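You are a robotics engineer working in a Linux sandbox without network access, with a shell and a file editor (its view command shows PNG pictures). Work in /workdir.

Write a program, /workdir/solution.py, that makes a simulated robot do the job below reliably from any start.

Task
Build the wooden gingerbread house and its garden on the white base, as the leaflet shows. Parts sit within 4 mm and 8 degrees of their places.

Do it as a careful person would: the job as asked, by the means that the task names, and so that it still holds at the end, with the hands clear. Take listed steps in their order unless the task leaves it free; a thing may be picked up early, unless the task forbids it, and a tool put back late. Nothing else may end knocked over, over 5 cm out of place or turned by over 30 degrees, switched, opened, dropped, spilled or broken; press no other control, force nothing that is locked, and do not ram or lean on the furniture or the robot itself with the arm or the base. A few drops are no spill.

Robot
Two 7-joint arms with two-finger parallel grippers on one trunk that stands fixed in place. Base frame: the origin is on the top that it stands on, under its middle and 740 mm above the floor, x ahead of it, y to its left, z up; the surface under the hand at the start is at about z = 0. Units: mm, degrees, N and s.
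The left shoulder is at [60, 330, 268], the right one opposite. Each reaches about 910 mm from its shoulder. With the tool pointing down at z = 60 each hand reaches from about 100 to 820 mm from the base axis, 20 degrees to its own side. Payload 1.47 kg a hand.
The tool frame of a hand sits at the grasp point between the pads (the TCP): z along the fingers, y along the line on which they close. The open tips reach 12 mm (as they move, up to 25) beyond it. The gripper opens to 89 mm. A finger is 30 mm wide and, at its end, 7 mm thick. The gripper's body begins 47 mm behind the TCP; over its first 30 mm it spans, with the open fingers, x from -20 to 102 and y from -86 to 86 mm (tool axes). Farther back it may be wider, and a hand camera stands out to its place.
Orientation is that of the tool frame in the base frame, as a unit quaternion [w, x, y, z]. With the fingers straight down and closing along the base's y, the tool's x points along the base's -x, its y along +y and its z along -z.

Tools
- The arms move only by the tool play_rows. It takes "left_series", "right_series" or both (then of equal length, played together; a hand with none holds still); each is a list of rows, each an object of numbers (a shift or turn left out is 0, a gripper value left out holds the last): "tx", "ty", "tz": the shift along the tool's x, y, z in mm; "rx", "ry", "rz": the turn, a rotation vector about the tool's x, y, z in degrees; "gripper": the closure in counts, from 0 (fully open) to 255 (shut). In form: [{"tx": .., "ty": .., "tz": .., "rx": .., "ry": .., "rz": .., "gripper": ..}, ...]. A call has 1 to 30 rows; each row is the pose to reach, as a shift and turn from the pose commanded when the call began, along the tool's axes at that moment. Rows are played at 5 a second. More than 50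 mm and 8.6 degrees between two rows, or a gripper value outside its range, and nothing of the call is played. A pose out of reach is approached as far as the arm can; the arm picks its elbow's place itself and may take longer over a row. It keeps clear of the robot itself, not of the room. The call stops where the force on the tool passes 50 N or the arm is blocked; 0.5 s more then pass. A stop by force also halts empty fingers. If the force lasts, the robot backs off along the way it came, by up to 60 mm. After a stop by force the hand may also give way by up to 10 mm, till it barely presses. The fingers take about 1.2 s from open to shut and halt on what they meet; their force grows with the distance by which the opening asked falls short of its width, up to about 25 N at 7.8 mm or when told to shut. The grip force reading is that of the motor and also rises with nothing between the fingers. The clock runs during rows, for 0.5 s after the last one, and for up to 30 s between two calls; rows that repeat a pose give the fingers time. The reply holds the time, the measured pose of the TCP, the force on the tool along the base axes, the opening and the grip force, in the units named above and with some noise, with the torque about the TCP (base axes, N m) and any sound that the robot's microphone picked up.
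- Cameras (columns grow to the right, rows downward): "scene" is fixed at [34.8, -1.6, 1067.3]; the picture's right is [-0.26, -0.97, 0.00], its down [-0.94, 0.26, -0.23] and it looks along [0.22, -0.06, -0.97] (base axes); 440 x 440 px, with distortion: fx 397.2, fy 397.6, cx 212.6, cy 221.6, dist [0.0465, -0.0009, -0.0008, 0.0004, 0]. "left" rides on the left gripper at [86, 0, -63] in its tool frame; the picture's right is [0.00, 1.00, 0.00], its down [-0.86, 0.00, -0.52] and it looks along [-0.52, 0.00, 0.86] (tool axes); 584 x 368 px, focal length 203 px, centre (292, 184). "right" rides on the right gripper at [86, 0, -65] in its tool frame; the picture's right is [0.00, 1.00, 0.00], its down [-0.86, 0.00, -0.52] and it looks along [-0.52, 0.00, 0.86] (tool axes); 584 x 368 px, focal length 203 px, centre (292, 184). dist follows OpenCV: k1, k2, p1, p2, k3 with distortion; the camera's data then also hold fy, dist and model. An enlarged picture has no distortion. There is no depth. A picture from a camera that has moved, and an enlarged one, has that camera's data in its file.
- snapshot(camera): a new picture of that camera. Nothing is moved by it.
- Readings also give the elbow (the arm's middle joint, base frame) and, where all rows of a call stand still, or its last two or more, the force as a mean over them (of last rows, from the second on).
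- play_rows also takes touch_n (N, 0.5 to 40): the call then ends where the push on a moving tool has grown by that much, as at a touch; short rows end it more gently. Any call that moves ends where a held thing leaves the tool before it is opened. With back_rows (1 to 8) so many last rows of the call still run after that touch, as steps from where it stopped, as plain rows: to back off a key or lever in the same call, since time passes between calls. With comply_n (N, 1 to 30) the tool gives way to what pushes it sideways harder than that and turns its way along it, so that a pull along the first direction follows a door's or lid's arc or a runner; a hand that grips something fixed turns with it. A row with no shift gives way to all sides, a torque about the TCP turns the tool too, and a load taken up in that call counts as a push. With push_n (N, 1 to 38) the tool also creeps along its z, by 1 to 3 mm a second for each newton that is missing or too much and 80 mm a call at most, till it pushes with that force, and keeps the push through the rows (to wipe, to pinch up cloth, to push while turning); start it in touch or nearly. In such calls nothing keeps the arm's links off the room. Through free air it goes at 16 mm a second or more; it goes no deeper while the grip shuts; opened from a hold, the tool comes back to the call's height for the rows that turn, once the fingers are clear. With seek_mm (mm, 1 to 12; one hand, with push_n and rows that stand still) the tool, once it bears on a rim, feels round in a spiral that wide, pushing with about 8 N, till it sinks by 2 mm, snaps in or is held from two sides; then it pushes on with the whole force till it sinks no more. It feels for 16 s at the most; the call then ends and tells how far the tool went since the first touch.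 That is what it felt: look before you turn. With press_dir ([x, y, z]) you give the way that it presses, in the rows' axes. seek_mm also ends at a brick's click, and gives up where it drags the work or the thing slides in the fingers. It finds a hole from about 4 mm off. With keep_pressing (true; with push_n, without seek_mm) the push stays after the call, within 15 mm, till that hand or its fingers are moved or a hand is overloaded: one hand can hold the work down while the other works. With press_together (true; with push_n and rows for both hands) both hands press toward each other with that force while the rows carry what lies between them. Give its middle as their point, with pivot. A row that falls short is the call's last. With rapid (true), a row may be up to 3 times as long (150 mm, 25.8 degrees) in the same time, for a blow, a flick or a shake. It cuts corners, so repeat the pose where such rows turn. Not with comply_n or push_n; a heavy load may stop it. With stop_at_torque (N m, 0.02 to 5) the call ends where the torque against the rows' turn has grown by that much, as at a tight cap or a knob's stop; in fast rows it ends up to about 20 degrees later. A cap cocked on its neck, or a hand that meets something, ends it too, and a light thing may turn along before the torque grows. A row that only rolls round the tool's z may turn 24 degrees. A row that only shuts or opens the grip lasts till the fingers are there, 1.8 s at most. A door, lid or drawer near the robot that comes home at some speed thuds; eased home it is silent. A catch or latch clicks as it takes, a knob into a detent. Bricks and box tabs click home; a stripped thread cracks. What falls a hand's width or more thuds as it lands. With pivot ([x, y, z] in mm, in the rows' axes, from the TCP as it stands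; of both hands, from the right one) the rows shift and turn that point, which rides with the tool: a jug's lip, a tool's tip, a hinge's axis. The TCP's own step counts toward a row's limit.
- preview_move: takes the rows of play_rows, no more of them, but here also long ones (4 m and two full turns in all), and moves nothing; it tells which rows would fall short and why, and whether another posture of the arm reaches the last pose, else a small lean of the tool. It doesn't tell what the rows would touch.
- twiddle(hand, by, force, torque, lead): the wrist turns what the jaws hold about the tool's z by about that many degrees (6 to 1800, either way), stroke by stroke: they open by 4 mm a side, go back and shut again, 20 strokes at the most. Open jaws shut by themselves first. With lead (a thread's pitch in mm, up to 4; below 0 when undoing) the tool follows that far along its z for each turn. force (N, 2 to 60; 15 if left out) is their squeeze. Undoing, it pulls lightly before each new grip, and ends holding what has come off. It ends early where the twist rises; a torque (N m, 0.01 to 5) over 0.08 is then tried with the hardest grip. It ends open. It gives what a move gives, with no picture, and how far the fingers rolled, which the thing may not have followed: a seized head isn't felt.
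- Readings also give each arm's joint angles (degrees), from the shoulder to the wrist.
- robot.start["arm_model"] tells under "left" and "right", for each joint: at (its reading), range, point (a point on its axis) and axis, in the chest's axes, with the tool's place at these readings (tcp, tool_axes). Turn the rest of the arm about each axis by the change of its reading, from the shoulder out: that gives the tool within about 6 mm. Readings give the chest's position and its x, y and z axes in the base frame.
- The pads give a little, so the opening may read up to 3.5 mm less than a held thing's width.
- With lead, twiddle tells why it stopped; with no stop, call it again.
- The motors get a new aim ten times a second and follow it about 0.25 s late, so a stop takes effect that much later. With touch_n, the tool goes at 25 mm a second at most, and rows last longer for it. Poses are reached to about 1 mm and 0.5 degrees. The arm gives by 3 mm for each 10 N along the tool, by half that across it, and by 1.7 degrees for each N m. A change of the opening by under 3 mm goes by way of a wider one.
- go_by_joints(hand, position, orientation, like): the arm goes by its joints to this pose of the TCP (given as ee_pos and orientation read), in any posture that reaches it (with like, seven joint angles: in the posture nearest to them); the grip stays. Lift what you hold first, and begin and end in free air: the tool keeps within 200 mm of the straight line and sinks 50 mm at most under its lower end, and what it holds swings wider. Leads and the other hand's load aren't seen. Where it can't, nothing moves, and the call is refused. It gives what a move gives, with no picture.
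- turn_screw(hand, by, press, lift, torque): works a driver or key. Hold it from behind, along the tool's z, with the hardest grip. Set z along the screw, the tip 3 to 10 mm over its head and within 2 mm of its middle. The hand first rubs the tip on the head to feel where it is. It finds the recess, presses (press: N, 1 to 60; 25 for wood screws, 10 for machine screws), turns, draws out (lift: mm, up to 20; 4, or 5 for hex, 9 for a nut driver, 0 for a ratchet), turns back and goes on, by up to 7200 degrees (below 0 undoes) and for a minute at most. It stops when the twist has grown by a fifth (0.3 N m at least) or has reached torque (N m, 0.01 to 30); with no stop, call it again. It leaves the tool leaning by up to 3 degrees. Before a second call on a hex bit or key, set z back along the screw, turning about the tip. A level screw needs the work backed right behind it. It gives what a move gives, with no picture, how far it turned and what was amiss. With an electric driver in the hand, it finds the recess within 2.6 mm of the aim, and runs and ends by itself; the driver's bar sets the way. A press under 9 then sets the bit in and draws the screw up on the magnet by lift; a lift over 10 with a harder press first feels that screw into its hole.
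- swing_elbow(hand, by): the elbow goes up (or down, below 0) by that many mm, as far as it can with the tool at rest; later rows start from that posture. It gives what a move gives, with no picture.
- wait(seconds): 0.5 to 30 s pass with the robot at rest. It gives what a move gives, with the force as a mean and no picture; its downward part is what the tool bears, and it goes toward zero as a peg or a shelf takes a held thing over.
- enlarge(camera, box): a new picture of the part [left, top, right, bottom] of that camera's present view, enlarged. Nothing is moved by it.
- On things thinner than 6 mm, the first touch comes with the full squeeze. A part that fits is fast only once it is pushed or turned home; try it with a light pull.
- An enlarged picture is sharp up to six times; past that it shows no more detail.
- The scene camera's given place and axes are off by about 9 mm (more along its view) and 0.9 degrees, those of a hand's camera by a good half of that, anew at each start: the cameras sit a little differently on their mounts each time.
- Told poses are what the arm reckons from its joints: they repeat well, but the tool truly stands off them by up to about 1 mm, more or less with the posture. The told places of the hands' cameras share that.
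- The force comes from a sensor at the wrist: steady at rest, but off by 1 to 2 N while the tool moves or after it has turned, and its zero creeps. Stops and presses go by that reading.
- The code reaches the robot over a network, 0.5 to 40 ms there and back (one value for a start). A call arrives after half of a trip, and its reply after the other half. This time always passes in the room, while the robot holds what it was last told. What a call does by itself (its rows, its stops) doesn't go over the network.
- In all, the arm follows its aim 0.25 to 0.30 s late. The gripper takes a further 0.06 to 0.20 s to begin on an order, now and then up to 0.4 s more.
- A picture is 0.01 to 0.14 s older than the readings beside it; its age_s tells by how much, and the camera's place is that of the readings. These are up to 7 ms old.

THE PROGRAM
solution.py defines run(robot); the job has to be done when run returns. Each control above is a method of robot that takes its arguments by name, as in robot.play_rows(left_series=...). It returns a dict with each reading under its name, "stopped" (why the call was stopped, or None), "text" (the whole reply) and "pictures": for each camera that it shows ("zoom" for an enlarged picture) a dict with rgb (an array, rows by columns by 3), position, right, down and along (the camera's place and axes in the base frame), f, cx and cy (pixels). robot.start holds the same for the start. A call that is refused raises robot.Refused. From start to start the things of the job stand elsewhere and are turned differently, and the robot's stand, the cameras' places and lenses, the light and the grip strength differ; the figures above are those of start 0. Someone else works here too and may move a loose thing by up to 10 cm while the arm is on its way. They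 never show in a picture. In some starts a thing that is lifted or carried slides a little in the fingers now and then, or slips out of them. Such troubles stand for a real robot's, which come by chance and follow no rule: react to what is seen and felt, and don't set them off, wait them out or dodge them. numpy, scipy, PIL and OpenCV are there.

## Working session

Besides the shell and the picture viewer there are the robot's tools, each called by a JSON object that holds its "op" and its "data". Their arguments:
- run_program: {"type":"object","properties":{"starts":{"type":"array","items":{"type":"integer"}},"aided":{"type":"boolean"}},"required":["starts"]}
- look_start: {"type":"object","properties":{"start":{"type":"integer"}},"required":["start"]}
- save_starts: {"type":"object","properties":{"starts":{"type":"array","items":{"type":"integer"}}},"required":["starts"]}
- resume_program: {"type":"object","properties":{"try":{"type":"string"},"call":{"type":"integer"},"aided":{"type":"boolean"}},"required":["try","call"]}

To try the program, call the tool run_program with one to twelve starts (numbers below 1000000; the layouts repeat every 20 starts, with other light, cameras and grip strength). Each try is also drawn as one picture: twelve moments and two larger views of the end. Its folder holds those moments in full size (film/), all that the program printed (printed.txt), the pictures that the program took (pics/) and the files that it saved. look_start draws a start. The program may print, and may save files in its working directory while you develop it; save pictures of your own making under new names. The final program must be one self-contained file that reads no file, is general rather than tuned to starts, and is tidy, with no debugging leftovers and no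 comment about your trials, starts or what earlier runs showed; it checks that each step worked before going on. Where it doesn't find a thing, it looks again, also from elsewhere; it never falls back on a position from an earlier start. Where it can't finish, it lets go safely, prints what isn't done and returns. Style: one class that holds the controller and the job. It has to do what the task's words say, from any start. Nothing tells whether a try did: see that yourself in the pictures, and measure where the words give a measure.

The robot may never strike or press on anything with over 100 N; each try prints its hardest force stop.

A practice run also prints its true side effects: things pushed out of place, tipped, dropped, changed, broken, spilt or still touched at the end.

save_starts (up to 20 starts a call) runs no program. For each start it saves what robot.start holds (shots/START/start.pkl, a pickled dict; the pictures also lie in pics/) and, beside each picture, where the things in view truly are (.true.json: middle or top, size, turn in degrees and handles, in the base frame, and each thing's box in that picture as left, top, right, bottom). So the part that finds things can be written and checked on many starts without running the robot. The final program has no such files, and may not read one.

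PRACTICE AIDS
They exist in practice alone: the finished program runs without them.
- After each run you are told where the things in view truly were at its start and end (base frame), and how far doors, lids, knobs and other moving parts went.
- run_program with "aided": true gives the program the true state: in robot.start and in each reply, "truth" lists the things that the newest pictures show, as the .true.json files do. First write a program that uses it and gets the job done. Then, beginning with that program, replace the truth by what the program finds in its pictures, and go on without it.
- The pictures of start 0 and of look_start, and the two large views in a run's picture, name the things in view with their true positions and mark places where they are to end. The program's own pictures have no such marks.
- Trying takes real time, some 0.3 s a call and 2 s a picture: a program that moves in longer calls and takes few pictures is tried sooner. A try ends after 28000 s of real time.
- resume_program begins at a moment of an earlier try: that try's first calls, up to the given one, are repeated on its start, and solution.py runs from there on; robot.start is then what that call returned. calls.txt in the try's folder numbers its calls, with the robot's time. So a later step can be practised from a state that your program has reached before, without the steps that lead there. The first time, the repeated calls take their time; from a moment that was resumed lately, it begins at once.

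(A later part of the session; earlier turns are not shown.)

```bash
cd /workdir && cat src/10_head* src/20_shapes* src/30_vision*
```

```text
"""Builds the wooden gingerbread house and its garden in the order of the leaflet.

Every part has a geometric model that is fitted to the edges in the hand cameras' pictures. A part is found, gripped,
measured again in the fingers, lined up with its place in one and the same picture, eased home by touch and checked.
"""
import functools
import heapq
import itertools
from types import SimpleNamespace

import cv2
import numpy as np
from scipy.optimize import least_squares
from scipy.spatial import ConvexHull, cKDTree
from scipy.spatial.transform import Rotation


# ---------------------------------------------------------------- poses (4 x 4 matrices; mm and degrees)

def shift(x=0.0, y=0.0, z=0.0):
    pose = np.eye(4)
    pose[:3, 3] = x, y, z
    return pose


def spin(rotation_vector):
    pose = np.eye(4)
    pose[:3, :3] = cv2.Rodrigues(np.radians(np.asarray(rotation_vector, float)))[0]
    return pose


def turn(axis, degrees):
    return spin(np.eye(3)["xyz".index(axis)] * degrees)


def inverse(pose):
    back = np.eye(4)
    back[:3, :3] = pose[:3, :3].T
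    back[:3, 3] = -pose[:3, 3] @ pose[:3, :3]
    return back


def carry(pose, points):
    return np.asarray(points, float) @ pose[:3, :3].T + pose[:3, 3]


def rotation_vector(pose):
    return Rotation.from_matrix(pose[:3, :3]).as_rotvec(degrees=True)


def angle_between(a, b):
    return float(np.degrees(np.arccos(np.clip((np.sum(a[:3, :3] * b[:3, :3]) - 1) / 2, -1, 1))))


def length(vectors):
    return np.linalg.norm(vectors, axis=-1)


def unit(vectors):
    vectors = np.asarray(vectors, float)
    return vectors / np.maximum(length(vectors), 1e-9)[..., None]


def nudge(step):
    """The pose for six numbers: a shift and a rotation vector."""
    return shift(*step[:3]) @ spin(step[3:])


def steps(pose):
    return np.r_[pose[:3, 3], rotation_vector(pose)]


def flat(pose):
    """The pose laid flat on the table."""
    return shift(*pose[:2, 3]) @ turn("z", np.degrees(np.arctan2(pose[1, 0], pose[0, 0])))


# ---------------------------------------------------------------- shapes

WHITE, GINGER, CHOCOLATE, RED, GREEN, YELLOW, WOOD, SHADED_WHITE = range(8)
# For each paint after white balance: its hue, the tolerance of that, and its least and most saturation.
PAINTS = np.array([(0, 400, -1, .24), (21.5, 3.2, .6, 2), (15, 7, .33, .7), (3, 8, .48, 2), (112, 32, .28, 2),
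                   (41, 7, .64, 2), (35, 6, .27, .56), (0, 400, -1, .42)], np.float32)
SMOOTH, CONVEX, CONCAVE, ICING = range(4)


def outline_of(half):
    """A symmetric outline from its right half, listed upward."""
    half = [tuple(point) for point in half]
    return half + [(-x, y) for x, y in half[::-1] if abs(x) > 1e-6]


def arc(x, y, radius, start=0.0, end=345.0, count=24):
    angles = np.radians(np.linspace(start, end, count))
    return list(zip(x + radius * np.cos(angles), y + radius * np.sin(angles)))


def rectangle(x, y, width, depth):
    return [(x + a * width / 2, y + b * depth / 2) for a, b in ((-1, -1), (1, -1), (1, 1), (-1, 1))]


def at_height(loop, z):
    return np.c_[np.array(loop, float), np.full(len(loop), z)]


def scatter(loops, normal, spacing, random):
    """Points strewn over a flat face that is bounded by these loops."""
    axes = np.array([unit(loops[0][1] - loops[0][0]), unit(np.cross(normal, loops[0][1] - loops[0][0]))])
    flat = [((loop - loops[0][0]) @ axes.T).astype(np.float32) for loop in loops]
    low, high = flat[0].min(0), flat[0].max(0)
    points = random.uniform(low, high, (int(np.prod(high - low) / spacing ** 2 + random.random()), 2))
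    inside = [sum(cv2.pointPolygonTest(loop, tuple(point), False) > 0 for loop in flat) == 1 for point in points]
    return loops[0][0] + points[np.array(inside, bool)] @ axes


def solid(tubes, paints, spacing):
    """A shape from tubes of rings (the outside, then any holes), with one paint for each band between two rings.

    It consists of points along the edges, of points on the skin, and of signed triangles that tell what it hides.
    """
    faces = [([rings[0][::-1] for rings in tubes], paints[0]), ([rings[-1] for rings in tubes], paints[-1])]
    for rings in tubes:
        for lower, upper, paint in zip(rings, rings[1:], paints):
            faces += [([np.array([lower[i - 1], lower[i], upper[i], upper[i - 1]])], paint) for i in range(len(lower))]
    edges, skin, triangles, met = [], [], [], {}
    random = np.random.default_rng(0)
    for loops, paint in faces:
        normal = unit(np.cross(loops[0], np.roll(loops[0], -1, 0)).sum(0))
        skin += [(point, normal, paint) for point in scatter(loops, normal, 1.3 * spacing, random)]
        for loop in loops:
            triangles += [((loop[0], a, b), normal) for a, b in zip(loop[1:], loop[2:])]
            for a, b in zip(loop, np.roll(loop, -1, 0)):
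                met[tuple(a), tuple(b)] = normal, paint
                if (tuple(b), tuple(a)) not in met:
                    continue
                other, other_paint = met[tuple(b), tuple(a)]
                convex = np.cross(normal, other) @ (b - a) > 1e-6
                sharp = normal @ other < .76 or paint != other_paint
                if convex or sharp:
                    count = int(max(length(b - a) / spacing, min(length(b - a) / 2, 4), 1))
                    edges += [(a + (b - a) * (k + .5) / count, unit(b - a), (normal, other), (paint, other_paint),
                               (CONVEX if convex else CONCAVE) if sharp else SMOOTH) for k in range(count)]
    names = ("edge", "along", "sides", "side_paints", "sort", "skin", "outward", "paint", "triangles", "facing")
    return dict(zip(names, map(np.array, [*zip(*edges), *zip(*skin), *zip(*triangles)])))


def prism(loop, low, high, paint, holes=(), spacing=3.0):
    loops = [loop] + [hole[::-1] for hole in holes]
    return solid([[at_height(each, low), at_height(each, high)] for each in loops], [paint], spacing)


def lathe(profile, paints):
    return solid([[at_height(arc(0, 0, radius), z) for radius, z in profile]], paints, 2.0)


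def icing(line, z):
    """A piped white line, as its two borders."""
    points = at_height(line, z)
    samples = [(a + (b - a) * (k + .5) / count, unit(b - a) * way) for a, b in zip(points, points[1:])
               for count in [int(max(length(b - a) / 4, 1))] for k in range(count) for way in (1, -1)]
    edge, along = map(np.array, zip(*samples))
    return dict(edge=edge, along=along, sides=np.tile([0., 0, 1], (len(edge), 2, 1)),
                side_paints=np.full((len(edge), 2), WHITE), sort=np.full(len(edge), ICING))


def joined(*shapes):
    return {key: np.concatenate([shape[key] for shape in shapes if key in shape]) for key in shapes[0]}


def moved(shape, pose):
    return {key: carry(pose, value) if key in ("edge", "skin", "triangles") else
            value @ pose[:3, :3].T if value.dtype.kind == "f" else value for key, value in shape.items()}


def cookie(half, paint, lines=()):
    """An upright plate, 8 mm thick along y, with the same icing on both faces."""
    piping = [moved(icing(line, 4.3), turn("y", angle)) for line in lines for angle in (0, 180)]
    return moved(joined(prism(outline_of(half), -4, 4, paint), *piping), turn("x", 90))


def scallops(reach, count, level, depth):
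    along = np.linspace(0, count, 4 * count + 1)
    return np.c_[reach * (2 * along / count - 1), level + depth * abs(np.sin(np.pi * along))]


def snow():
    """The top layer of the base."""
    slots = [rectangle(-86, 25, 8.6, 124.7), rectangle(6, 25, 8.6, 124.7), rectangle(-40, -31.5, 34.8, 8.6),
             rectangle(86, 50, 40.8, 8.6), rectangle(78, -58, 40.8, 8.6), arc(-88, -74, 4.3), arc(8, -74, 4.3)]
    return prism(rectangle(0, 0, 250, 200), 10, 22, WHITE, slots, 5)


def make_shapes():
    """The kit and its surroundings. Each origin lies under the middle of the thing; z is up."""
    board = prism(rectangle(0, 0, 260, 280), 0, 10, WOOD, spacing=7)
    return {
        "base": joined(snow(), prism(rectangle(0, 0, 250, 200), 0, 10, RED, spacing=14)),
        "rack": joined(board, prism(rectangle(-52, 0, 144, 228), 10, 22, WOOD, spacing=7),
                       prism(rectangle(85, 0, 78, 228), 10, 22, WOOD, spacing=7)),
        "tray": joined(board, prism(rectangle(65, -100, 90, 26), 10, 22, WOOD, spacing=4),
                       *[prism(rectangle(x, y, 8, 50), 10, 20, WOOD, spacing=4) for x in (-98, -38) for y in (-70, 70)]),
        "leaflet": moved(prism(rectangle(0, 148, 420, 296), -2, 0, WHITE, spacing=7), turn("x", 63)),
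        "side wall": cookie([(62, 0), (62, 87.8), (50.6, 87.8), (48.6, 83.8), (48.6, 46.1), (39.4, 46.1), (39.4, 83.8),
                             (37.4, 87.8)], GINGER,
                            [rectangle(0, 52.8, 32, 30) + [(-16, 37.8)], [(-15, 52.8), (15, 52.8)], [(0, 39), (0, 67)],
                             scallops(34, 4, 80.8, -5)]),
        "gable wall": cookie([(39.4, 0), (41.4, 4), (41.4, 35), (50.6, 35), (50.6, 4), (52.6, 0), (65, 0), (65, 70),
                              (43.05, 88.42), (48.6, 95.1), (49.6, 101.2), (45, 105.05), (39.15, 103.05), (33.55, 96.39),
                              (0, 124.54)], GINGER,
                             [[(-58.4, 67.2), (0, 116.2), (58.4, 67.2)], arc(0, 78.1, 13, 0, 360, 17),
                              [(-12, 78.1), (12, 78.1)], [(0, 66), (0, 90)]]),
        "door": cookie([(17, 0)] + arc(0, 46, 17, 0, 90, 7), RED,
                       [[(13.7, 15.7)] + arc(0, 46, 13.7, 0, 180, 9) + [(-13.7, 15.7)]]),
        "figure": cookie([(20, 0), (20, 15), (18.5, 15.2), (18.2, 21), (11.3, 37.3), (11.3, 43.5)]
                         + arc(20.8, 49.8, 6.2, -90, 90, 7) + [(9.3, 56)] + arc(0, 68.7, 11.6, -55, 90, 9), GINGER,
                         [[(x, 46), (x, 54)] for x in (-20.1, 20.1)]),
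        "tree base": cookie([(20, 0), (20, 12.2), (32, 12.2), (12.4, 66), (6.6, 66), (4.6, 62), (4.6, 37.8)], GREEN),
        "tree top": cookie([(4.6, 26.7), (4.6, 4), (6.6, 0), (31.9, 0), (2, 82)], GREEN),
        "roof panel": joined(prism(rectangle(0, 0, 98, 128), 0, 6, CHOCOLATE,
                                   [rectangle(0, y, 13.4, 10.3) for y in (-44, 44)]),
                             lathe([(9.8, 6), (9.1, 19.5), (5.3, 25)], [RED, RED]),
                             *[icing(scallops(58, 7, x * way, 6 * way)[:, ::-1], 6.3) for x in (12, 34.3) for way in (1, -1)]),
        "ridge": joined(moved(prism(outline_of([(0, 15.1), (18, 0), (18, 10.9), (11, 21.6)]), -62, 62, WHITE),
                              turn("x", 90)), prism(rectangle(0, 0, 8.1, 8.1), 21.6, 36, WHITE)),
        "chimney": prism(rectangle(0, 0, 22, 22), 0, 32, RED, [rectangle(0, 0, 9.3, 9.3)], 2),
        "candy post": lathe([(2.9, 0), (4, 1.3), (4, 15), (4, 19), (4, 23), (4, 27), (4, 31), (4, 35), (4, 39.6),
                             (7.1, 39.6), (10.9, 44.5), (10.9, 52.5), (8.2, 57.6), (5.5, 60)],
                            [SHADED_WHITE] * 2 + [RED, SHADED_WHITE] * 3 + [YELLOW] * 5),
    }


def thinned(points, cell):
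    return points[np.unique(np.round(points / cell), axis=0, return_index=True)[1]]


SHAPES = make_shapes()
CLOUDS = {kind: thinned(np.vstack([shape["edge"], shape["skin"]]), 4) for kind, shape in SHAPES.items()}
HULLS = {kind: thinned(corners[ConvexHull(corners).vertices], 3) for kind, shape in SHAPES.items()
         for corners in [shape["triangles"].reshape(-1, 3)]}
MIDDLES = {kind: (hull.min(0) + hull.max(0)) / 2 for kind, hull in HULLS.items()}
FURNITURE = ("base", "rack", "tray", "leaflet")
PLATES = ("side wall", "gable wall", "door", "figure", "tree base", "tree top")

# The leaflet's steps in order: each part and its pose on the base.
HOUSE = shift(-40, 25, 0)
STEPS = ([("side wall", HOUSE @ shift(x, 0, 10) @ turn("z", 90)) for x in (46, -46)]
         + [("gable wall", HOUSE @ shift(0, y, 22)) for y in (44, -44)]
         + [("door", shift(-40, -31.5, 10))]
         + [("roof panel", HOUSE @ turn("z", angle) @ shift(z=146.54) @ turn("y", 40) @ shift(50)) for angle in (180, 0)]
         + [("ridge", HOUSE @ shift(z=139.3)), ("chimney", HOUSE @ shift(z=160.9)), ("tree base", shift(86, 50, 10)),
            ("tree top", shift(86, 50, 22) @ turn("z", 90))]
         + [("candy post", shift(x, -74, 10)) for x in (-88, 8)] + [("figure", shift(78, -58, 10))])
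RACK = ([(kind, shift(-52, 68 * row - 102, 10)) for row, kind in enumerate(["side wall"] * 2 + ["gable wall"] * 2)]
        + [(kind, shift(85, 68 * row - 102, 10)) for row, kind in enumerate(PLATES[2:])])


def below(shape, height):
    """A shape without its edge and skin points above this height."""
    low = {"edge": ("edge", "along", "sides", "side_paints", "sort"), "skin": ("skin", "outward", "paint")}
    return dict(shape, **{key: shape[key][shape[points][:, 2] < height] for points, keys in low.items() for key in keys})


# What a thing is first recognised by.
LOOKS = dict(SHAPES, base=snow(), leaflet=below(SHAPES["leaflet"], 30),
             rack=joined(SHAPES["rack"], *[moved(SHAPES[kind], pose) for kind, pose in RACK]))


def middle_of(thing):
    return carry(thing.pose, MIDDLES[thing.kind])


def overlap(thing, other):
    """The share of one placed thing that lies within the box round another."""
    local = carry(inverse(other.pose) @ thing.pose, CLOUDS[thing.kind])
    return np.mean((abs(local - MIDDLES[other.kind]) < np.ptp(HULLS[other.kind], axis=0) / 2 + 1).all(1))


def unsunk(thing, points):
    """A thing's pose, raised by the few mm by which it seems to lie within the table or these points."""
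    planes = ConvexHull(HULLS[thing.kind]).equations

    def sunk(pose):
        inside = (carry(inverse(pose), points) @ planes[:, :3].T + planes[:, 3] < 0).all(1)
        return inside.sum() // 3 + (carry(pose, HULLS[thing.kind])[:, 2] < -.5).any()

    return min((shift(z=rise) @ thing.pose for rise in np.arange(0, 3.6, .5)), key=sunk)


def resting(kind, tilt):
    """The pose of a thing that rests on the table at the origin, tipped over by this angle."""
    pose = turn("x", tilt) @ shift(z=-MIDDLES[kind][2])
    return shift(z=-carry(pose, HULLS[kind])[:, 2].min()) @ pose


RESTS = {kind: [resting(kind, tilt) for tilt in {"chimney": (0, 90), "candy post": (0, 81)}.get(kind, [90 * (kind in PLATES)])]
         for kind in SHAPES}
SYMMETRIES = {kind: [turn("z", angle) for angle in range(0, 360, 360 if kind in FURNITURE else 180)] for kind in SHAPES}
SYMMETRIES["candy post"] = [turn("z", angle) for angle in range(0, 360, 30)]
SYMMETRIES["chimney"] = [turn("z", angle) @ flip for flip in (np.eye(4), shift(z=32) @ turn("x", 180)) for angle in range(0, 360, 90)]


def nearest_twin(kind, pose, like):
    """Of the poses in which a thing looks the same, the one that is turned most like another."""
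    if kind == "candy post":
        relative = inverse(pose) @ like
        return pose @ turn("z", np.degrees(np.arctan2(relative[1, 0] - relative[0, 1], relative[0, 0] + relative[1, 1])))
    return min((pose @ twin for twin in SYMMETRIES[kind]), key=lambda each: angle_between(each, like))
< truncated lines 308-417 >
...ine + beside), pixels_at(view.image, line - beside)
    colours = (one + other) / 2 * view.balance
    change = colours[:, 2:] - colours[:, :-2]
    steepness = length(change)
    before, here, after = steepness[:, 1:-3], steepness[:, 2:-2], steepness[:, 3:-1]
    contrast = (here - .7 * length(one - other)[:, 3:-3]) / (length(colours[:, 3:-3]) + 40)
    inside, outside = likeness(colours[:, 1:-5], edges.inner[:, None]), likeness(colours[:, 5:-1], edges.outer[:, None])
    agreement = np.where(edges.rim[:, None], (.25 + .75 * inside) * (1 - .25 * outside), .15 + .55 * inside * outside)
    agreement = np.where(edges.piped[:, None], np.clip(-change[:, 2:-2, 2] / 18, 0, 1), agreement)
    quality = agreement * contrast ** 2 / (contrast ** 2 + .04 ** 2) * ((here > before) & (here >= after) & (contrast > .012))
    exact = offsets[3:-3] + (after - before) / np.maximum(2 * (2 * here - before - after), 1e-6)
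    best = np.argsort(-quality * (1 - .2 * abs(offsets[3:-3]) / reach), 1)[:, :count]
    return np.take_along_axis(np.clip(exact, -999, 999), best, 1), np.take_along_axis(quality, best, 1)


def fit_shape(shape, pose, views, others, spread, about, starts=24):
    """Fits a shape to the views' edges. The pose is known within `spread` (six numbers, in the frame `about`).

    A seventh unknown lets the whole outline swell a little, so that a thin part's distance isn't judged by its thickness.
    Returns the pose, the share of the outline and skin that the pictures confirm, and the doubt that remains.
    """
    spread, total = np.r_[spread, SWELL], np.zeros(7)
    result = SimpleNamespace(pose=pose, score=0.0, latest=0.0, outline=0.0, skin=0.0, points=0, doubt=np.diag(spread[:6] ** 2))
    random = np.random.default_rng(0)
    for share, tries in ((1, starts), (.35, starts // 3), (.08, 0)):
        placed, rows = moved(shape, result.pose), []
        for view in views:
            edges = edges_in(view, placed, others, about)
            if len(edges.places) > 3:
                reach = int(np.clip(2 * share * np.percentile(length(edges.motion * spread), 90), 4, 80))
                rows.append((edges.motion, edges.scale, edges.weight, edges.rim | edges.piped,
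                             *edge_candidates(view, edges, reach)))
        if not rows:
            return result
        motion, scale, weight, bold, offsets, quality = (np.concatenate(part).astype(np.float32) for part in zip(*rows))
        sharpest = np.hypot(.55, .13 * scale)
        trust = weight / (3 * sharpest) ** 2
        products = (motion[:, :, None] * motion[:, None]).reshape(-1, 49)
        leverage = trust * (products @ np.linalg.inv((trust @ products).reshape(7, 7) + np.diag(spread ** -2.0)).ravel())
        vote = weight * np.sqrt(np.minimum(leverage / (leverage.mean() + 1e-12), 16)) + 1e-9
        guesses = np.vstack([np.zeros(7), random.normal(size=(tries, 7)) * spread * share * .8])
        for blur in (.4, .28, .2, .14, .1, .06, .03, 0, 0, 0):
            width = np.hypot(sharpest, blur * share * length(motion * spread)).astype(np.float32)
            miss = (offsets - (guesses.astype(np.float32) @ motion.T)[..., None]) / width[:, None]
            match = quality * np.exp(-.5 * np.minimum(miss ** 2, 60))
            target, match = offsets[np.arange(len(offsets)), match.argmax(2)], match.max(2)
            normal = ((match * trust) @ products).reshape(-1, 7, 7) + np.diag(spread ** -2.0)
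            pull = (match * trust * target) @ motion - total / spread ** 2
            guesses = np.linalg.solve(normal, pull[..., None])[..., 0]
        best = np.argmax(np.sqrt(match) @ vote / vote.sum() - .004 * np.sum(((guesses + total) / spread) ** 2, 1))
        total[:6] += guesses[best, :6]
        result.pose = nudge(steps(about @ nudge(guesses[best, :6]) @ inverse(about) @ result.pose))
        about = about @ nudge(guesses[best, :6])
    miss = (offsets - (motion @ guesses[best])[:, None]) / np.hypot(.55, .35 * scale)[:, None]
    confirmed = np.minimum(2 * quality * np.exp(-.5 * np.minimum(miss ** 2, 60)), 1).max(1)
    vote, newest = vote * (.25 + bold), slice(-len(rows[-1][0]), None)
    result.outline = float(np.average(confirmed, weights=vote))
    result.latest = float(np.average(confirmed[newest], weights=vote[newest]))
    result.skin = skin_agreement(moved(shape, result.pose), views, others)
    result.score = result.outline * (.4 + .6 * min(result.skin / .8, 1))
    result.points, result.doubt = len(weight), np.linalg.inv(normal[best])[:6, :6]
    return result


def score_of(fit):
    return fit.score


def skin_agreement(shape, views, others):
    """How well the visible skin of a placed shape has its paint's colour."""
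    values = [np.ones(1) / 2]
    for view in views:
        index = np.flatnonzero(np.sum(unit(view.pose[:3, 3] - shape["skin"]) * shape["outward"], 1) > .2)
        index = index[::len(index) // 300 + 1]
        index = index[in_sight(view, shape["skin"][index], [shape, *others])]
        colours = pixels_at(view.image, project(view, shape["skin"][index])[0]) * view.balance
        values.append(likeness(colours, shape["paint"][index]))
    return float(np.concatenate(values).mean())


def white_balance(image):
    pale = image[(image.min(2) > .72 * image.max(2)) & (image.min(2) > 90) & (image.max(2) < 250)]
    return np.median(pale[:, 1:2] / pale, 0) if len(pale) else np.ones(3, np.float32)


def some(items, count):
    return items[np.unique(np.linspace(0, len(items) - 1, count).astype(int))] if len(items) else items


def marks_of(shape, cell):
    """What tells a shape from above: points of each paint, and pairs of points astride its borders, side by side."""
    up, radius = np.array([.013, .007, 1]), length(shape["edge"][:, :2]).max()
    top = shape["outward"][:, 2] > -.1
    top[top] = ~hidden_by([shape], up * 9000, shape["skin"][top] + shape["outward"][top])
    patches = {paint: some(shape["skin"][top & (shape["paint"] == paint)], 16) for paint in np.unique(shape["paint"][top])
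               if radius > 40 or np.mean(shape["paint"][top] == paint) > .4}
    index, front = edges_toward(shape, up)
    index = index[~front[index].all(1) & (abs(shape["along"][index, 2]) < .92)]
    index = index[~hidden_by([shape], up * 9000, shape["edge"][index])]
    outward = unit(np.cross(shape["along"][index], up)) * np.where(front[index, :1], cell, -cell) * 1.2
    group = np.round(np.arctan2(outward[:, 1], outward[:, 0]) * 2 / np.pi) % 4
    groups = [some(np.flatnonzero(group == each), 8 + int(radius / 10)) for each in np.unique(group)]
    return patches, [[shape["edge"][index[each]] + way * outward[each] for way in (-1, 1)] for each in groups]


def search(view, shape, taken, yaws):
    """The likeliest places of a shape on the table, as (score, pose), apart from the hulls that are taken."""
    eye, radius = view.pose[:3, 3], length(shape["edge"][:, :2]).max()
    cell = np.clip(radius / 34, 2.4, 6)
    lens = np.c_[np.eye(3, 2) * view.focal, np.r_[view.centre + 1.5, 1]] @ view.pose[:3, :3].T
    image, free = np.pad(view.image * view.balance, [(1, 1), (1, 1), (0, 0)], "edge"), np.pad(free_of(view, taken), 1)

    def look_up(picture, rays, offsets):
        x, y, depth = rays.T[:, None] + (lens @ turned @ offsets.T).astype(np.float32)[..., None]
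        return picture[np.clip(y / depth, 0, view.size[1] + 1).astype(int), np.clip(x / depth, 0, view.size[0] + 1).astype(int)]

    def painted(rays, paint_map, points):
        return np.minimum(look_up(paint_map, rays, points).mean(0) * (2 if radius > 170 else 1), 1)

    def bordered(rays, inner, outer):
        inside = look_up(image, rays, inner)
        change = (inside - look_up(image, rays, outer)) / (inside.sum(2, keepdims=True) + 70)
        return np.sqrt(.05 + length((change / (length(change)[..., None] + .05)).mean(0)))

    patches, borders = marks_of(shape, cell)
    tests = sorted([(painted, cv2.dilate(likeness(image, paint), None) * free, points) for paint, points in patches.items()],
                   key=lambda test: test[1].mean()) + [(bordered, *pairs) for pairs in borders]
    spots = np.mgrid[TABLE[0]:TABLE[1]:cell, eye[1] - eye[2]:eye[1] + eye[2]:cell, 4:5].reshape(3, -1).T
    all_rays, best, best_yaw = ((spots - eye) @ lens.T).astype(np.float32), np.zeros(len(spots)), np.zeros(len(spots))
    for yaw in np.arange(*yaws, np.degrees(2 * cell / radius)):
        turned = turn("z", yaw)[:3, :3]
        alive = np.flatnonzero(painted(all_rays, tests[0][1], some(tests[0][2], 3)) > .4)
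        score = np.ones(len(alive))
        for test, *details in tests:
            score = score * test(all_rays[alive], *details)
            kept = score >= max(.6 * score.max(initial=0), .01)
            alive, score = alive[kept], score[kept]
        best_yaw[alive[score > best[alive]]] = yaw
        best[alive] = np.maximum(best[alive], score)
    found = []
    while len(found) < 5 and best.max() > .02:
        first = best.argmax()
        found.append((best[first], shift(*spots[first]) @ turn("z", best_yaw[first])))
        best[length(spots - spots[first]) < max(radius / 3, 14)] = 0
    return found



def palest_boards(view, taken, cell=4):
    """The likeliest pose of the tray for each of some yaws. Its wood is a little yellower than the table's."""
    grid = np.moveaxis(np.mgrid[-450:450:cell, -320:320:cell, 10:11][..., 0], 0, -1)
    hue, saturation, _ = cv2.split(cv2.cvtColor(view.image * view.balance, cv2.COLOR_RGB2HSV))
    wooden = (abs(hue - 35) < 13) & (saturation > .3) & (free_of(view, taken) > 0)
    yellower = np.clip((hue - np.percentile(hue[wooden], 40) - 3.5) / 2, -1, 1) * wooden
    for yaw in range(-110, -69, 5):
        frame = shift(370, view.pose[1, 3] - 100) @ turn("z", yaw)
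        sampled = cv2.remap(yellower, project(view, carry(frame, grid))[0].astype(np.float32), None, cv2.INTER_LINEAR)
        score = cv2.blur(sampled, (280 // cell, 260 // cell), borderType=cv2.BORDER_CONSTANT)
        yield frame @ shift(*grid.reshape(-1, 3)[score.argmax(), :2])


def free_of(view, hulls):
    """A mask of the picture that is 0 within these sets of points."""
    free = np.ones(view.size[::-1], np.float32)
    for places, depth in (project(view, hull) for hull in hulls):
        if (depth > 25).any():
            cv2.fillConvexPoly(free, cv2.convexHull((places[depth > 25] + .5).astype(np.int32)), 0)
    return free


def clues_in(view, paints, taken, size):
    """For a part of this size in pixels: maps of where each paint stands out, and the edges beside any of them.

    An edge is a complex number with twice the edge's angle, so that its two directions are alike.
    """
    image = view.image * view.balance
    alike = np.dstack([likeness(image, paint) for paint in paints])
    common = cv2.blur(alike, (int(4 * size) + 1,) * 2).reshape(alike.shape)
    slopes = (cv2.Sobel(image, -1, 0, 1) - 1j * cv2.Sobel(image, -1, 1, 0)) / (length(image)[..., None] + 40)
    edges = np.sum(slopes ** 2, 2)
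    edges *= cv2.dilate(alike.max(2), None, iterations=2) / (cv2.dilate(abs(edges), None, iterations=2) + .03)
    return (alike - .3 - .6 * common) * free_of(view, taken)[..., None], edges


def tumble(kind, views, taken, middle, reach, count=12):
    """The likeliest poses of a part that may lie anyhow within reach of a point, apart from the hulls that are taken.

    Random poses are bred to cover much of the part's paint and little else, and to run along the pictures' edges.
    """
    shape, random = moved(SHAPES[kind], shift(*-MIDDLES[kind])), np.random.default_rng(0)
    radius = length(shape["edge"]).max()
    skin, outward, paints, edge, along, sides, sort = (
        some(shape[key], count) for count, keys in ((100, "skin outward paint"), (200, "edge along sides sort")) for key in keys.split())
    paints, layers = np.unique(paints, return_inverse=True)
    clues = [clues_in(view, paints, taken, radius * view.focal / project(view, middle)[1]) for view in views]

    def rate(poses, view, gain, edges):
        lens = np.float32(np.c_[np.eye(3, 2) * view.focal, np.r_[view.centre + 1.5, 1]] @ inverse(view.pose)[:3] @ poses)
        eyes = np.einsum("nij,ni->nj", poses[:, :3, :3], view.pose[:3, 3] - poses[:, :3, 3])

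        def pixels(points):
            x, y, depth = lens.transpose(1, 0, 2) @ np.float32(np.c_[points, np.ones(len(points))].T)
            return (x + 1j * y) * (1 / depth)

        def at(picture, places):
            return picture[np.clip(places.imag, 0, view.size[1] + 1).astype(int), np.clip(places.real, 0, view.size[0] + 1).astype(int)]

        def facing(points, normals):
            return np.float32(eyes) @ np.float32(normals.T) - np.sum(points * normals, 1, np.float32)

        places, front = pixels(edge), facing(edge, sides[:, 0]) > 0
        tangents = pixels(edge + along) - places + 1e-6
        shown = np.where(sort == ICING, front, (front != (facing(edge, sides[:, 1]) > 0)) & (sort != CONCAVE))
        support = (at(edges, places) * tangents.conj() ** 2).real / abs(tangents) - .25 * abs(tangents)
        covered = at(gain, pixels(skin))[:, np.arange(len(skin)), layers] * np.maximum(facing(skin, outward), 0)
        return covered.mean(1) / length(eyes) + 1.5 * np.mean(support * shown, 1) * lens[:, 2, 3] / view.focal

    poses = np.tile(np.eye(4), (12000, 1, 1))
    poses[:, :3, :3] = Rotation.from_quat(random.normal(size=(len(poses), 4))).as_matrix()
    poses[:, :3, 3] = middle + random.uniform(-1, 1, (len(poses), 3)) * reach
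    for rounds, stride, kept in ((1, .3, 3000), (12, .2, 1000), (30, .12, 400), (60, .06, 150), (60, .03, 150)):
        maps, scores = [], np.full(len(poses), -np.inf)
        for view, (gain, edges) in zip(views, clues):
            blur = max(.3 * stride * radius * view.focal / project(view, middle)[1], 1)
            edges = (cv2.GaussianBlur(edges.real, (0, 0), blur) + 1j * cv2.GaussianBlur(edges.imag, (0, 0), blur)) * 1.3 * blur
            maps.append((view, np.pad(gain, [(1, 1), (1, 1), (0, 0)]), np.pad(np.complex64(edges / np.maximum(abs(edges), 1)), 1)))
        for _ in range(rounds):
            change, trial = random.normal(size=(len(poses), 6)) * stride * random.random((len(poses), 6)), poses.copy()
            trial[:, :3, :3] = poses[:, :3, :3] @ Rotation.from_rotvec(2 * change[:, 3:]).as_matrix()
            trial[:, :3, 3] = np.clip(poses[:, :3, 3] + radius * change[:, :3], middle - reach, middle + reach)
            trial[:, 2, 3] = np.maximum(trial[:, 2, 3], -4 - (trial[:, 2, :3] @ edge.T).min(1))
            rating = sum(rate(trial, *each) for each in maps)
            poses[rating > scores], scores = trial[rating > scores], np.maximum(rating, scores)
        poses = poses[np.argsort(-scores)[:kept]]
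    found = []
    for pose in poses @ shift(*-MIDDLES[kind]):
        if len(found) < count and all((misfit(kind, pose, each) > (radius / 6, 12)).any() for each in found):
            found.append(pose)
    return found
```

```bash
cd /workdir && tail -n 12 src/20_shapes.py; sed -n 1,112p src/30_vision.py
```

```text
    if kind == "candy post":
        relative = inverse(pose) @ like
        return pose @ turn("z", np.degrees(np.arctan2(relative[1, 0] - relative[0, 1], relative[0, 0] + relative[1, 1])))
    return min((pose @ twin for twin in SYMMETRIES[kind]), key=lambda each: angle_between(each, like))


def misfit(kind, pose, goal):
    """How far a thing is from a goal, in mm and in degrees."""
    pose = nearest_twin(kind, pose, goal)
    return np.array([length(carry(pose, MIDDLES[kind]) - carry(goal, MIDDLES[kind])), angle_between(pose, goal)])


# ---------------------------------------------------------------- vision

TABLE = (0, 660)  # how far ahead things are looked for
LOOKOUTS = [(x, y) for y in (-250, 0, 250, -470, 470) for x in (260, 480)]
SWELL = .15
SURE = .55  # the least score of a fit in close views that is believed


def camera_pose(picture):
    pose = shift(*picture["position"])
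    pose[:3, :3] = Rotation.from_matrix(np.array([picture["right"], picture["down"], picture["along"]]).T).as_matrix()
    return pose


def project(view, points):
    """Pixel coordinates and depths of points in a view."""
    local = carry(inverse(view.pose), points)
    return view.centre + view.focal * local[..., :2] / np.maximum(local[..., 2:], 1), local[..., 2]


def pixels_at(image, places):
    if not places.size:
        return np.zeros(places.shape[:-1] + (3,), np.float32)
    places = places.astype(np.float32)
    sampled = cv2.remap(image, places.reshape(len(places), -1, 2), None, cv2.INTER_LINEAR, borderMode=cv2.BORDER_REPLICATE)
    return sampled.reshape(places.shape[:-1] + (3,))


def likeness(colours, paints):
    """How well (0 to 1) colours agree with paints."""
    if not colours.size:
        return np.zeros(colours.shape[:-1])
    hsv = cv2.cvtColor(np.ascontiguousarray(colours, np.float32).reshape(1, -1, 3), cv2.COLOR_RGB2HSV)
    hue, saturation, value = np.moveaxis(hsv.reshape(colours.shape), -1, 0)
    middle, tolerance, least, most = np.moveaxis(PAINTS[paints], -1, 0)
    off = abs((hue - middle + 180) % 360 - 180) - tolerance
    return (np.clip(1 - off / 5, 0, 1) * np.clip(1 - np.maximum(least - saturation, saturation - most) / .12, 0, 1)
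            * np.clip(value / np.where(least < 0, 45, 10) - .6, 0, 1))


def hidden_by(shapes, eye, points):
    """Which points these shapes hide from an eye."""
    triangles, facing = (np.concatenate([shape[key] for shape in shapes]) for key in ("triangles", "facing"))
    spans, rays = triangles - eye, points - eye - .8 * unit(points - eye) + 1e-3
    middle, centres = unit(unit(rays).sum(0)), spans.mean(1)
    girth = length(spans - centres[:, None]).max(1) / length(centres)
    apart = np.arccos(np.clip(unit(centres) @ middle, -1, 1)) - np.arccos(np.clip((unit(rays) @ middle).min(initial=1), -1, 1))
    spans = spans[(np.sum(centres * facing, 1) < -1e-3) & ((girth >= 1) | (apart < np.arcsin(np.minimum(girth, 1))))]
    volume = np.linalg.det(spans)
    spans, volume = spans[abs(volume) > 1e-2], volume[abs(volume) > 1e-2]
    shares = rays.astype(np.float32) @ np.linalg.inv(spans).T.astype(np.float32)
    crossed = (shares[0] >= 0) & (shares[1] >= 0) & (shares[2] >= 0) & (shares[0] + shares[1] + shares[2] > 1)
    return crossed @ -np.sign(volume).astype(np.float32) > .5


def in_sight(view, points, shapes):
    """Which points lie in the picture and aren't hidden by the robot or by these shapes."""
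    places, depth = project(view, points)
    seen = (depth > 25) & (places > 3).all(1) & (places < view.size - 4).all(1)
    if not seen.any():
        return seen
    eye = view.pose[:3, 3]
    ahead = unit(points[seen] - eye) @ (view.balls[:, :3] - eye).T
    behind_arm = ((ahead > 0) & (ahead < length(points[seen] - eye)[:, None])
                  & (length(view.balls[:, :3] - eye) ** 2 - ahead ** 2 < view.balls[:, 3] ** 2)).any(1)
    seen[seen] = ~behind_arm & ~hidden_by([view.robot, *shapes], eye, points[seen])
    return seen


def edges_toward(shape, toward):
    """The edge points that show from these directions, and which of their two faces look that way."""
    front = np.einsum("nsk,nk->ns", shape["sides"], np.broadcast_to(toward, shape["edge"].shape)) > 0
    steep = np.sum(shape["sides"][:, 0] * unit(toward), -1) > .25
    shown = np.choose(shape["sort"], [front[:, 0] != front[:, 1], front.any(1), front.all(1), steep])
    return np.flatnonzero(shown), front


def edges_in(view, shape, others, about):
    """The visible edge points of a placed shape: pixels, outward normals, and their motion for a nudge about a pose."""
    index, front = edges_toward(shape, view.pose[:3, 3] - shape["edge"])
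    index = index[in_sight(view, shape["edge"][index], [shape, *others])]
    points, front, side = shape["edge"][index], front[index], np.where(front[index, 0], 0, 1)
    places, depth = project(view, points)
    tangent = project(view, points + shape["along"][index] * (.1 - .2 * side)[:, None])[0] - places
    normal = unit(tangent[:, ::-1] * [-1, 1])
    scale = view.focal / depth
    lever = np.c_[normal, -np.sum(normal * (places - view.centre), 1) / view.focal] * scale[:, None]
    lever = lever @ view.pose[:3, :3].T @ about[:3, :3]
    piped, rim = shape["sort"][index] == ICING, ~front.all(1)
    return SimpleNamespace(
        places=places + normal * (piped * np.maximum(.85 * scale, 1.1))[:, None], normal=normal, scale=scale, piped=piped,
        motion=np.c_[lever, np.radians(np.cross(carry(inverse(about), points), lever)), scale * (rim | piped)], rim=rim,
        weight=np.minimum(length(tangent) / (.06 * scale), 1), inner=shape["side_paints"][index, side],
        outer=shape["side_paints"][index, 1 - side])


def edge_candidates(view, edges, reach, count=6):
    """For each edge point, the offsets along its normal of the likeliest edges in the picture, and their quality."""
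    offsets = np.arange(-reach - 3, reach + 4)
    line = edges.places[:, None] + edges.normal[:, None] * offsets[:, None]
    beside = edges.normal[:, None, ::-1] * [-1, 1]
    one, other = pixels_at(view.image, line + beside), pixels_at(view.image, line - beside)
    colours = (one + other) / 2 * view.balance
    change = colours[:, 2:] - colours[:, :-2]
    steepness = length(change)
    before, here, after = steepness[:, 1:-3], steepness[:, 2:-2], steepness[:, 3:-1]
    contrast = (here - .7 * length(one - other)[:, 3:-3]) / (length(colours[:, 3:-3]) + 40)
    inside, outside = likeness(colours[:, 1:-5], edges.inner[:, None]), likeness(colours[:, 5:-1], edges.outer[:, None])
    agreement = np.where(edges.rim[:, None], (.25 + .75 * inside) * (1 - .25 * outside), .15 + .55 * inside * outside)
    agreement = np.where(edges.piped[:, None], np.clip(-change[:, 2:-2, 2] / 18, 0, 1), agreement)
    quality = agreement * contrast ** 2 / (contrast ** 2 + .04 ** 2) * ((here > before) & (here >= after) & (contrast > .012))
    exact = offsets[3:-3] + (after - before) / np.maximum(2 * (2 * here - before - after), 1e-6)
```

```bash
cd /workdir && cat src/40_arm.py src/45_holds.py
```

```text
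# ---------------------------------------------------------------- the robot's geometry

HANDS = ("left", "right")
OTHER = {"left": "right", "right": "left"}
MIRROR = {"left": np.array([1., -1, 1]), "right": np.ones(3)}  # the left arm mirrors the right one
SHOULDER = np.array([60., -330, 268])
UPPER_ARM, FOREARM, WRIST = np.array([52.5, 0, 293]), np.array([77.5, 0, -342.5]), np.array([76., 0, -247])
DOWN = turn("x", 180)  # fingers down, camera ahead
# Balls that cover an arm: the joint that they follow, their middle from there, their radius.
BALLS = np.array([(0, 0, 0, -240, 66), (0, 0, 0, -160, 55), (0, 0, 0, -80, 55), (0, 0, 0, 0, 58), (1, 0, 75, 0, 58),
                  (1, 0, 75, 90, 56), (1, 0, 25, 150, 55), (2, 10, -10, 220, 55), (3, 0, 0, 0, 56), (3, 0, -70, 0, 56),
                  (3, 50, -65, -50, 55), (3, 77, -20, -105, 52), (3, 77, 0, -170, 50), (4, 0, -10, 115, 46),
                  (4, 0, -45, 60, 45), (4, 0, -50, 0, 50), (5, 10, 0, 0, 50), (5, 76, 0, 10, 50), (5, 76, 0, -55, 44),
                  (6, 0, 0, -120, 58), (6, 0, 40, -65, 45), (6, 0, -40, -65, 45), (6, 88, 0, -82, 30),
                  (6, 0, 30, -8, 32), (6, 0, -30, -8, 32)], float)
RADII, ON_TOOL = BALLS[:, 4], BALLS[:, 0] == 6
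MAST = np.array([(10 - z / 5, 0, z, 24) for z in range(130, 800, 30)])
MAST_FOOT = joined(prism(arc(0, 0, 52), 0, 80, WHITE, spacing=6), prism(rectangle(-20, 0, 196, 54), 80, 118, WHITE, spacing=4))
TRUNK = np.vstack([MAST, [(60, 330, z, radius) for z, radius in ((28, 66), (108, 55), (188, 55), (290, 125), (400, 125))]])
PAD_HALF_WIDTH = 16.0


def turns(axis, angles):
    """Rotation matrices about y or z for an array of angles in radians."""
    a, b = (2, 0) if axis == "y" else (0, 1)
    matrices = np.tile(np.eye(3), (len(angles), 1, 1))
    matrices[:, a, a] = matrices[:, b, b] = np.cos(angles)
    matrices[:, b, a] = np.sin(angles)
    matrices[:, a, b] = -matrices[:, b, a]
    return matrices


def arm_at(hand, postures):
    """The tool's poses and the middles of the arm's balls for rows of joint angles."""
    angles = np.radians((np.atleast_2d(postures) - [0, 0, 0, 180, 0, 0, 0]) * [1, 1, 1, 1, -1, 1, -1])
    axes, origin, balls = np.eye(3), np.tile(SHOULDER, (len(angles), 1)), []
    for joint, axis in enumerate("zyzyzyz"):
        axes = axes @ turns(axis, angles[:, joint]) @ (DOWN[:3, :3] if joint == 6 else np.eye(3))
        balls.append(origin[:, None] + BALLS[BALLS[:, 0] == joint, 1:4] @ axes.transpose(0, 2, 1))
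        origin = origin + axes @ {2: UPPER_ARM, 3: FOREARM, 5: WRIST}.get(joint, np.zeros(3))
    poses = np.tile(np.eye(4), (len(angles), 1, 1))
    poses[:, :3, :3], poses[:, :3, 3] = axes * np.outer(MIRROR[hand], MIRROR[hand]), origin * MIRROR[hand]
    return poses, np.concatenate(balls, 1) * MIRROR[hand]


def postures_for(hand, pose, step=2.0):
    """Rows of joint angles that put the tool at this pose, for a sweep of the last joint."""
    def pitch(vectors):
        return np.arctan2(vectors[..., 0], vectors[..., 2])

    last = np.radians(np.arange(-174, 175, step))
    axes = pose[:3, :3] * np.outer(MIRROR[hand], MIRROR[hand]) @ DOWN[:3, :3] @ turns("z", last)
    wrist = pose[:3, 3] * MIRROR[hand] - SHOULDER - axes @ WRIST
    bend = (length(wrist) ** 2 - UPPER_ARM @ UPPER_ARM - FOREARM @ FOREARM) / (2 * length(UPPER_ARM) * length(FOREARM))
    elbow = pitch(UPPER_ARM) - pitch(FOREARM) + np.arccos(np.clip(bend, -1, 1))
    in_forearm, in_hand = turns("y", -elbow) @ UPPER_ARM + FOREARM, np.einsum("nij,ni->nj", axes, wrist)
    reached = (abs(bend) < 1) & (abs(in_hand[:, 1]) < abs(in_forearm[:, 0]))
    twist = np.arcsin(np.clip(in_hand[:, 1] / in_forearm[:, 0], -1, 1))
    found = []
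    for roll in (twist, np.pi - twist):
        nod = pitch(np.einsum("nij,nj->ni", turns("z", roll), in_forearm)) - pitch(in_hand)
        upper = axes @ turns("y", -nod) @ turns("z", roll) @ turns("y", -elbow)
        for way in (1, -1):
            found.append(np.c_[np.arctan2(way * upper[:, 1, 2], way * upper[:, 0, 2]),
                               way * np.arccos(np.clip(upper[:, 2, 2], -1, 1)),
                               np.arctan2(way * upper[:, 2, 1], -way * upper[:, 2, 0]), elbow, roll, nod, last][reached])
    return (np.degrees(np.vstack(found)) + 180) % 360 - 180 + [0, 0, 0, 180, 0, 0, 0]


def handiest(x, y):
    """Both hands, first the one that is more at ease over this place."""
    return sorted(HANDS, key=lambda hand: abs(length((SHOULDER * MIRROR[hand])[:2] - (x, y)) - 370))


def gap_between(balls, radii, others, other_radii):
    """The least gap between each row of balls and other balls."""
    squares = np.sum(balls ** 2, -1)[..., None] + np.sum(others ** 2, -1)[..., None, :] - 2 * balls @ np.swapaxes(others, -1, -2)
    return ((np.sqrt(abs(squares)) - other_radii).min(-1) - radii).min(-1)


def tip_reach(opening):
    """How far the finger tips stand beyond the TCP; they swing on 55 mm links."""
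    return float(np.sqrt(55 ** 2 - (opening / 2 - 8.9) ** 2) - 29.4)


@functools.lru_cache
def gripper_boxes(opening):
    """Boxes (middle, half size) that cover the hand, in the tool's frame: the pads first, the camera last."""
    half, tip = opening / 2, tip_reach(opening)
    finger = [(-PAD_HALF_WIDTH, PAD_HALF_WIDTH, half, half + 7, tip - 39, tip),
              (-8.5, 8.5, half + 7, half + 13.5, tip - 40, tip - 9), (-14, 14, half + 1, half + 17, tip - 52, tip - 39),
              (-14, 14, min(half + 4, 26), half + 20, -47, tip - 52), (-10, 10, half + 15, half + 30, -60, tip - 47),
              (-9, 9, half + 30, 54 + .75 * half, -85, tip - 56)]
    limits = [(x0, x1, *sorted((way * y0, way * y1)), z0, z1) for x0, x1, y0, y1, z0, z1 in finger for way in (1, -1)]
    limits += [(-26, 26, -53, 53, -80, -45), (-38, 38, -53, 53, -210, -80), (-57, -30, -18, 18, -122, -75),
               (30, 90, -9, 9, -130, -85), (70, 110, -21, 21, -102, -52)]
    limits = np.array(limits, float).reshape(-1, 3, 2)
    return limits.mean(2), (limits[..., 1] - limits[..., 0]) / 2


CORNERS = np.array(list(itertools.product((-1, 1), repeat=3)), float)
CUBE = prism(rectangle(0, 0, 2, 2), -1, 1, WHITE, spacing=.5)


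def gripper_cloud(opening):
    middles, halves = gripper_boxes(opening)
    return (middles[:, None] + halves[:, None] * np.vstack([CORNERS, CUBE["edge"]])).reshape(-1, 3)


def gripper_gap(pose, opening, points, table=True):
    """The least gap between the hand at this pose and these points or the table. All but the pads get a margin."""
    middles, halves = gripper_boxes(opening)
    halves = halves + 2 * (np.arange(len(halves)) > 1)[:, None]
    gap = (carry(pose, middles)[:, 2] - halves @ abs(pose[2, :3])).min() if table else 10
    x, y, z = local = pose[:3, :3].T @ (points - pose[:3, 3]).T
    local = local[:, (z < 36) & (abs(y) < np.minimum(opening / 2 + 50 - z, 100)) & (x > z / 2 - 50) & ((x < 40) | (z < -40))]
    outside = [abs(along - middle[:, None]) - half[:, None] for along, middle, half in zip(local, middles.T, halves.T)]
    return float(functools.reduce(np.maximum, outside).min(initial=min(gap, 10)))


# ---------------------------------------------------------------- ways to hold and seat the parts

def pinch(x, z, width, depth, y=0, heading=0, slope=0, tilts=()):
    """A point of a part to take between the pads: the width there, how far the tips may pass it, how the closing line
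    is turned away from y, and the tilts of the tool at which this hold will do for seating the part."""
    return SimpleNamespace(pose=shift(x, y, z) @ turn("y", slope) @ turn("z", heading), width=width, depth=depth, tilts=tilts)


def edgewise(x, z, width, slope=0):
    """A pinch across a plate's edges, for when it lies flat."""
    return pinch(x, z, width, 4.5, heading=90, slope=slope)


LEANS = range(-30, 31, 15)
PINCHES = {
    "side wall": [pinch(0, 74, 8, 12, tilts=LEANS), pinch(50, 22, 8, 12), pinch(52, 68, 8, 12), pinch(0, 12, 8, 12),
                  edgewise(0, 65, 78.8), edgewise(55.3, 65, 13.4)],
    "gable wall": [pinch(0, 106, 8, 12, tilts=LEANS), pinch(52, 60, 8, 12), pinch(36, 84, 8, 12), pinch(20, 12, 8, 12),
                   edgewise(0, 16, 82.8), edgewise(57.8, 16, 14.4), edgewise(49.9, 106.2, 12.4, slope=40)],
    "door": [pinch(0, 37, 34, 5.5, heading=90, tilts=(-30, -20, 10, 15, 20, 30, 40)), pinch(0, 50, 8, 12), pinch(0, 6, 8, 12),
             edgewise(0, 2, 34)],
    "figure": [pinch(0, 67, 8, 12, tilts=LEANS), pinch(0, 10, 8, 12), edgewise(0, 7, 40), edgewise(0, 68.5, 24)],
    "tree base": [pinch(0, 54, 8, 12, tilts=LEANS), pinch(14, 14, 8, 12), edgewise(0, 8, 64)],
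    "tree top": [pinch(0, 68, 8, 10.5, tilts=LEANS), pinch(17, 12, 8, 12), edgewise(0, 4, 63.8)],
    "roof panel": [pinch(0, 13, 19.2, 4.6, heading=heading, tilts=LEANS) for heading in range(0, 180, 30)]
                  + [pinch(x, 3, 6, 12, y=y, heading=90, slope=90) for x, y in ((37, 0), (0, 52))],
    "ridge": [pinch(0, 6, 36, 3.6, heading=90, tilts=range(-45, 46, 15)), pinch(0, 6, 36, 3.6, y=42, heading=90),
              pinch(0, 30, 8.1, 6.5, tilts=LEANS), pinch(0, 30, 8.1, 6.5, heading=90, tilts=LEANS),
              pinch(10, 10.8, 21.6, 12, y=42, heading=90, slope=90)],
    "chimney": [pinch(0, 19, 22, 11, tilts=range(-90, 91, 15)), pinch(0, -6, 22, 9)],
    "candy post": [pinch(0, 48.5, 21.7, 10, tilts=range(-75, 76, 15)), pinch(0, 16, 8, 7)],
}


@functools.lru_cache
def holds_of(kind, firm):
    """Ways to hold a part, either firmly for seating it or just to hand it over: a list for each direction of the tool."""
    directions = []
    for each in PINCHES[kind]:
        for tilt, roll in itertools.product(*((each.tilts, [0]) if firm else (range(0, 360, 30), (0, 180)))):
            options = []
            for aside, share in itertools.product((0, 6, -6, 12, -12) if firm else (0, 8, -8), (1, .55, .25)):
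                pose = (each.pose @ turn("y", tilt) @ DOWN @ turn("z", roll)
                        @ shift(aside, 0, share * each.depth - tip_reach(each.width)))
                openings = [opening for opening in np.minimum(each.width + np.array([20, 9, 2.2]), 88.7)
                            if gripper_gap(pose, opening, CLOUDS[kind], table=False) > (1.2 if firm else .3)]
                cost = 1.5 * abs(tilt) * firm + 2 * abs(aside) + 4 * (1 - share) * each.depth
                options += [SimpleNamespace(cost=cost + (not firm) * length(each.pose[:3, 3] - MIDDLES[kind]) / 2, pose=pose,
                                            width=each.width, openings=openings[:2])] * bool(openings)
            directions += [sorted(options, key=cost_of)] * bool(options)
    return sorted(directions, key=lambda options: options[0].cost)


def leave_room(one, other, twin):
    """Whether two hands can come to and leave these holds on one part, the second hold being on a twin pose of it."""
    relative = inverse(one.pose) @ twin @ other.pose
    return relative[2, 2] < .6 and all(
        gripper_gap(pose @ shift(z=-back), opening, gripper_cloud(still.width), table=False) > 3.5
        for pose, moving, still in ((relative, other, one), (inverse(relative), one, other))
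        for back, opening in [(0, moving.width)] + [(back, moving.openings[-1]) for back in (0, 25, 50, 80)])


def cost_of(choice):
    return choice.cost


# The length of each part's way home from where it may first touch.
WAYS = {"side wall": 12, "gable wall": 76, "door": 12, "figure": 12, "tree base": 12, "tree top": 54, "roof panel": 14,
        "ridge": 15, "chimney": 14.4, "candy post": 12}
HOVER, STAND_OFF, LIFT = 10, 75, 45
TOLERANCE = (4, 8)
ATTEMPTS = 7
PECKS = np.array([(0, 0), (1, 0), (-1, 0), (0, 1), (0, -1), (1, 1), (-1, -1), (1, -1), (-1, 1)], float)
```

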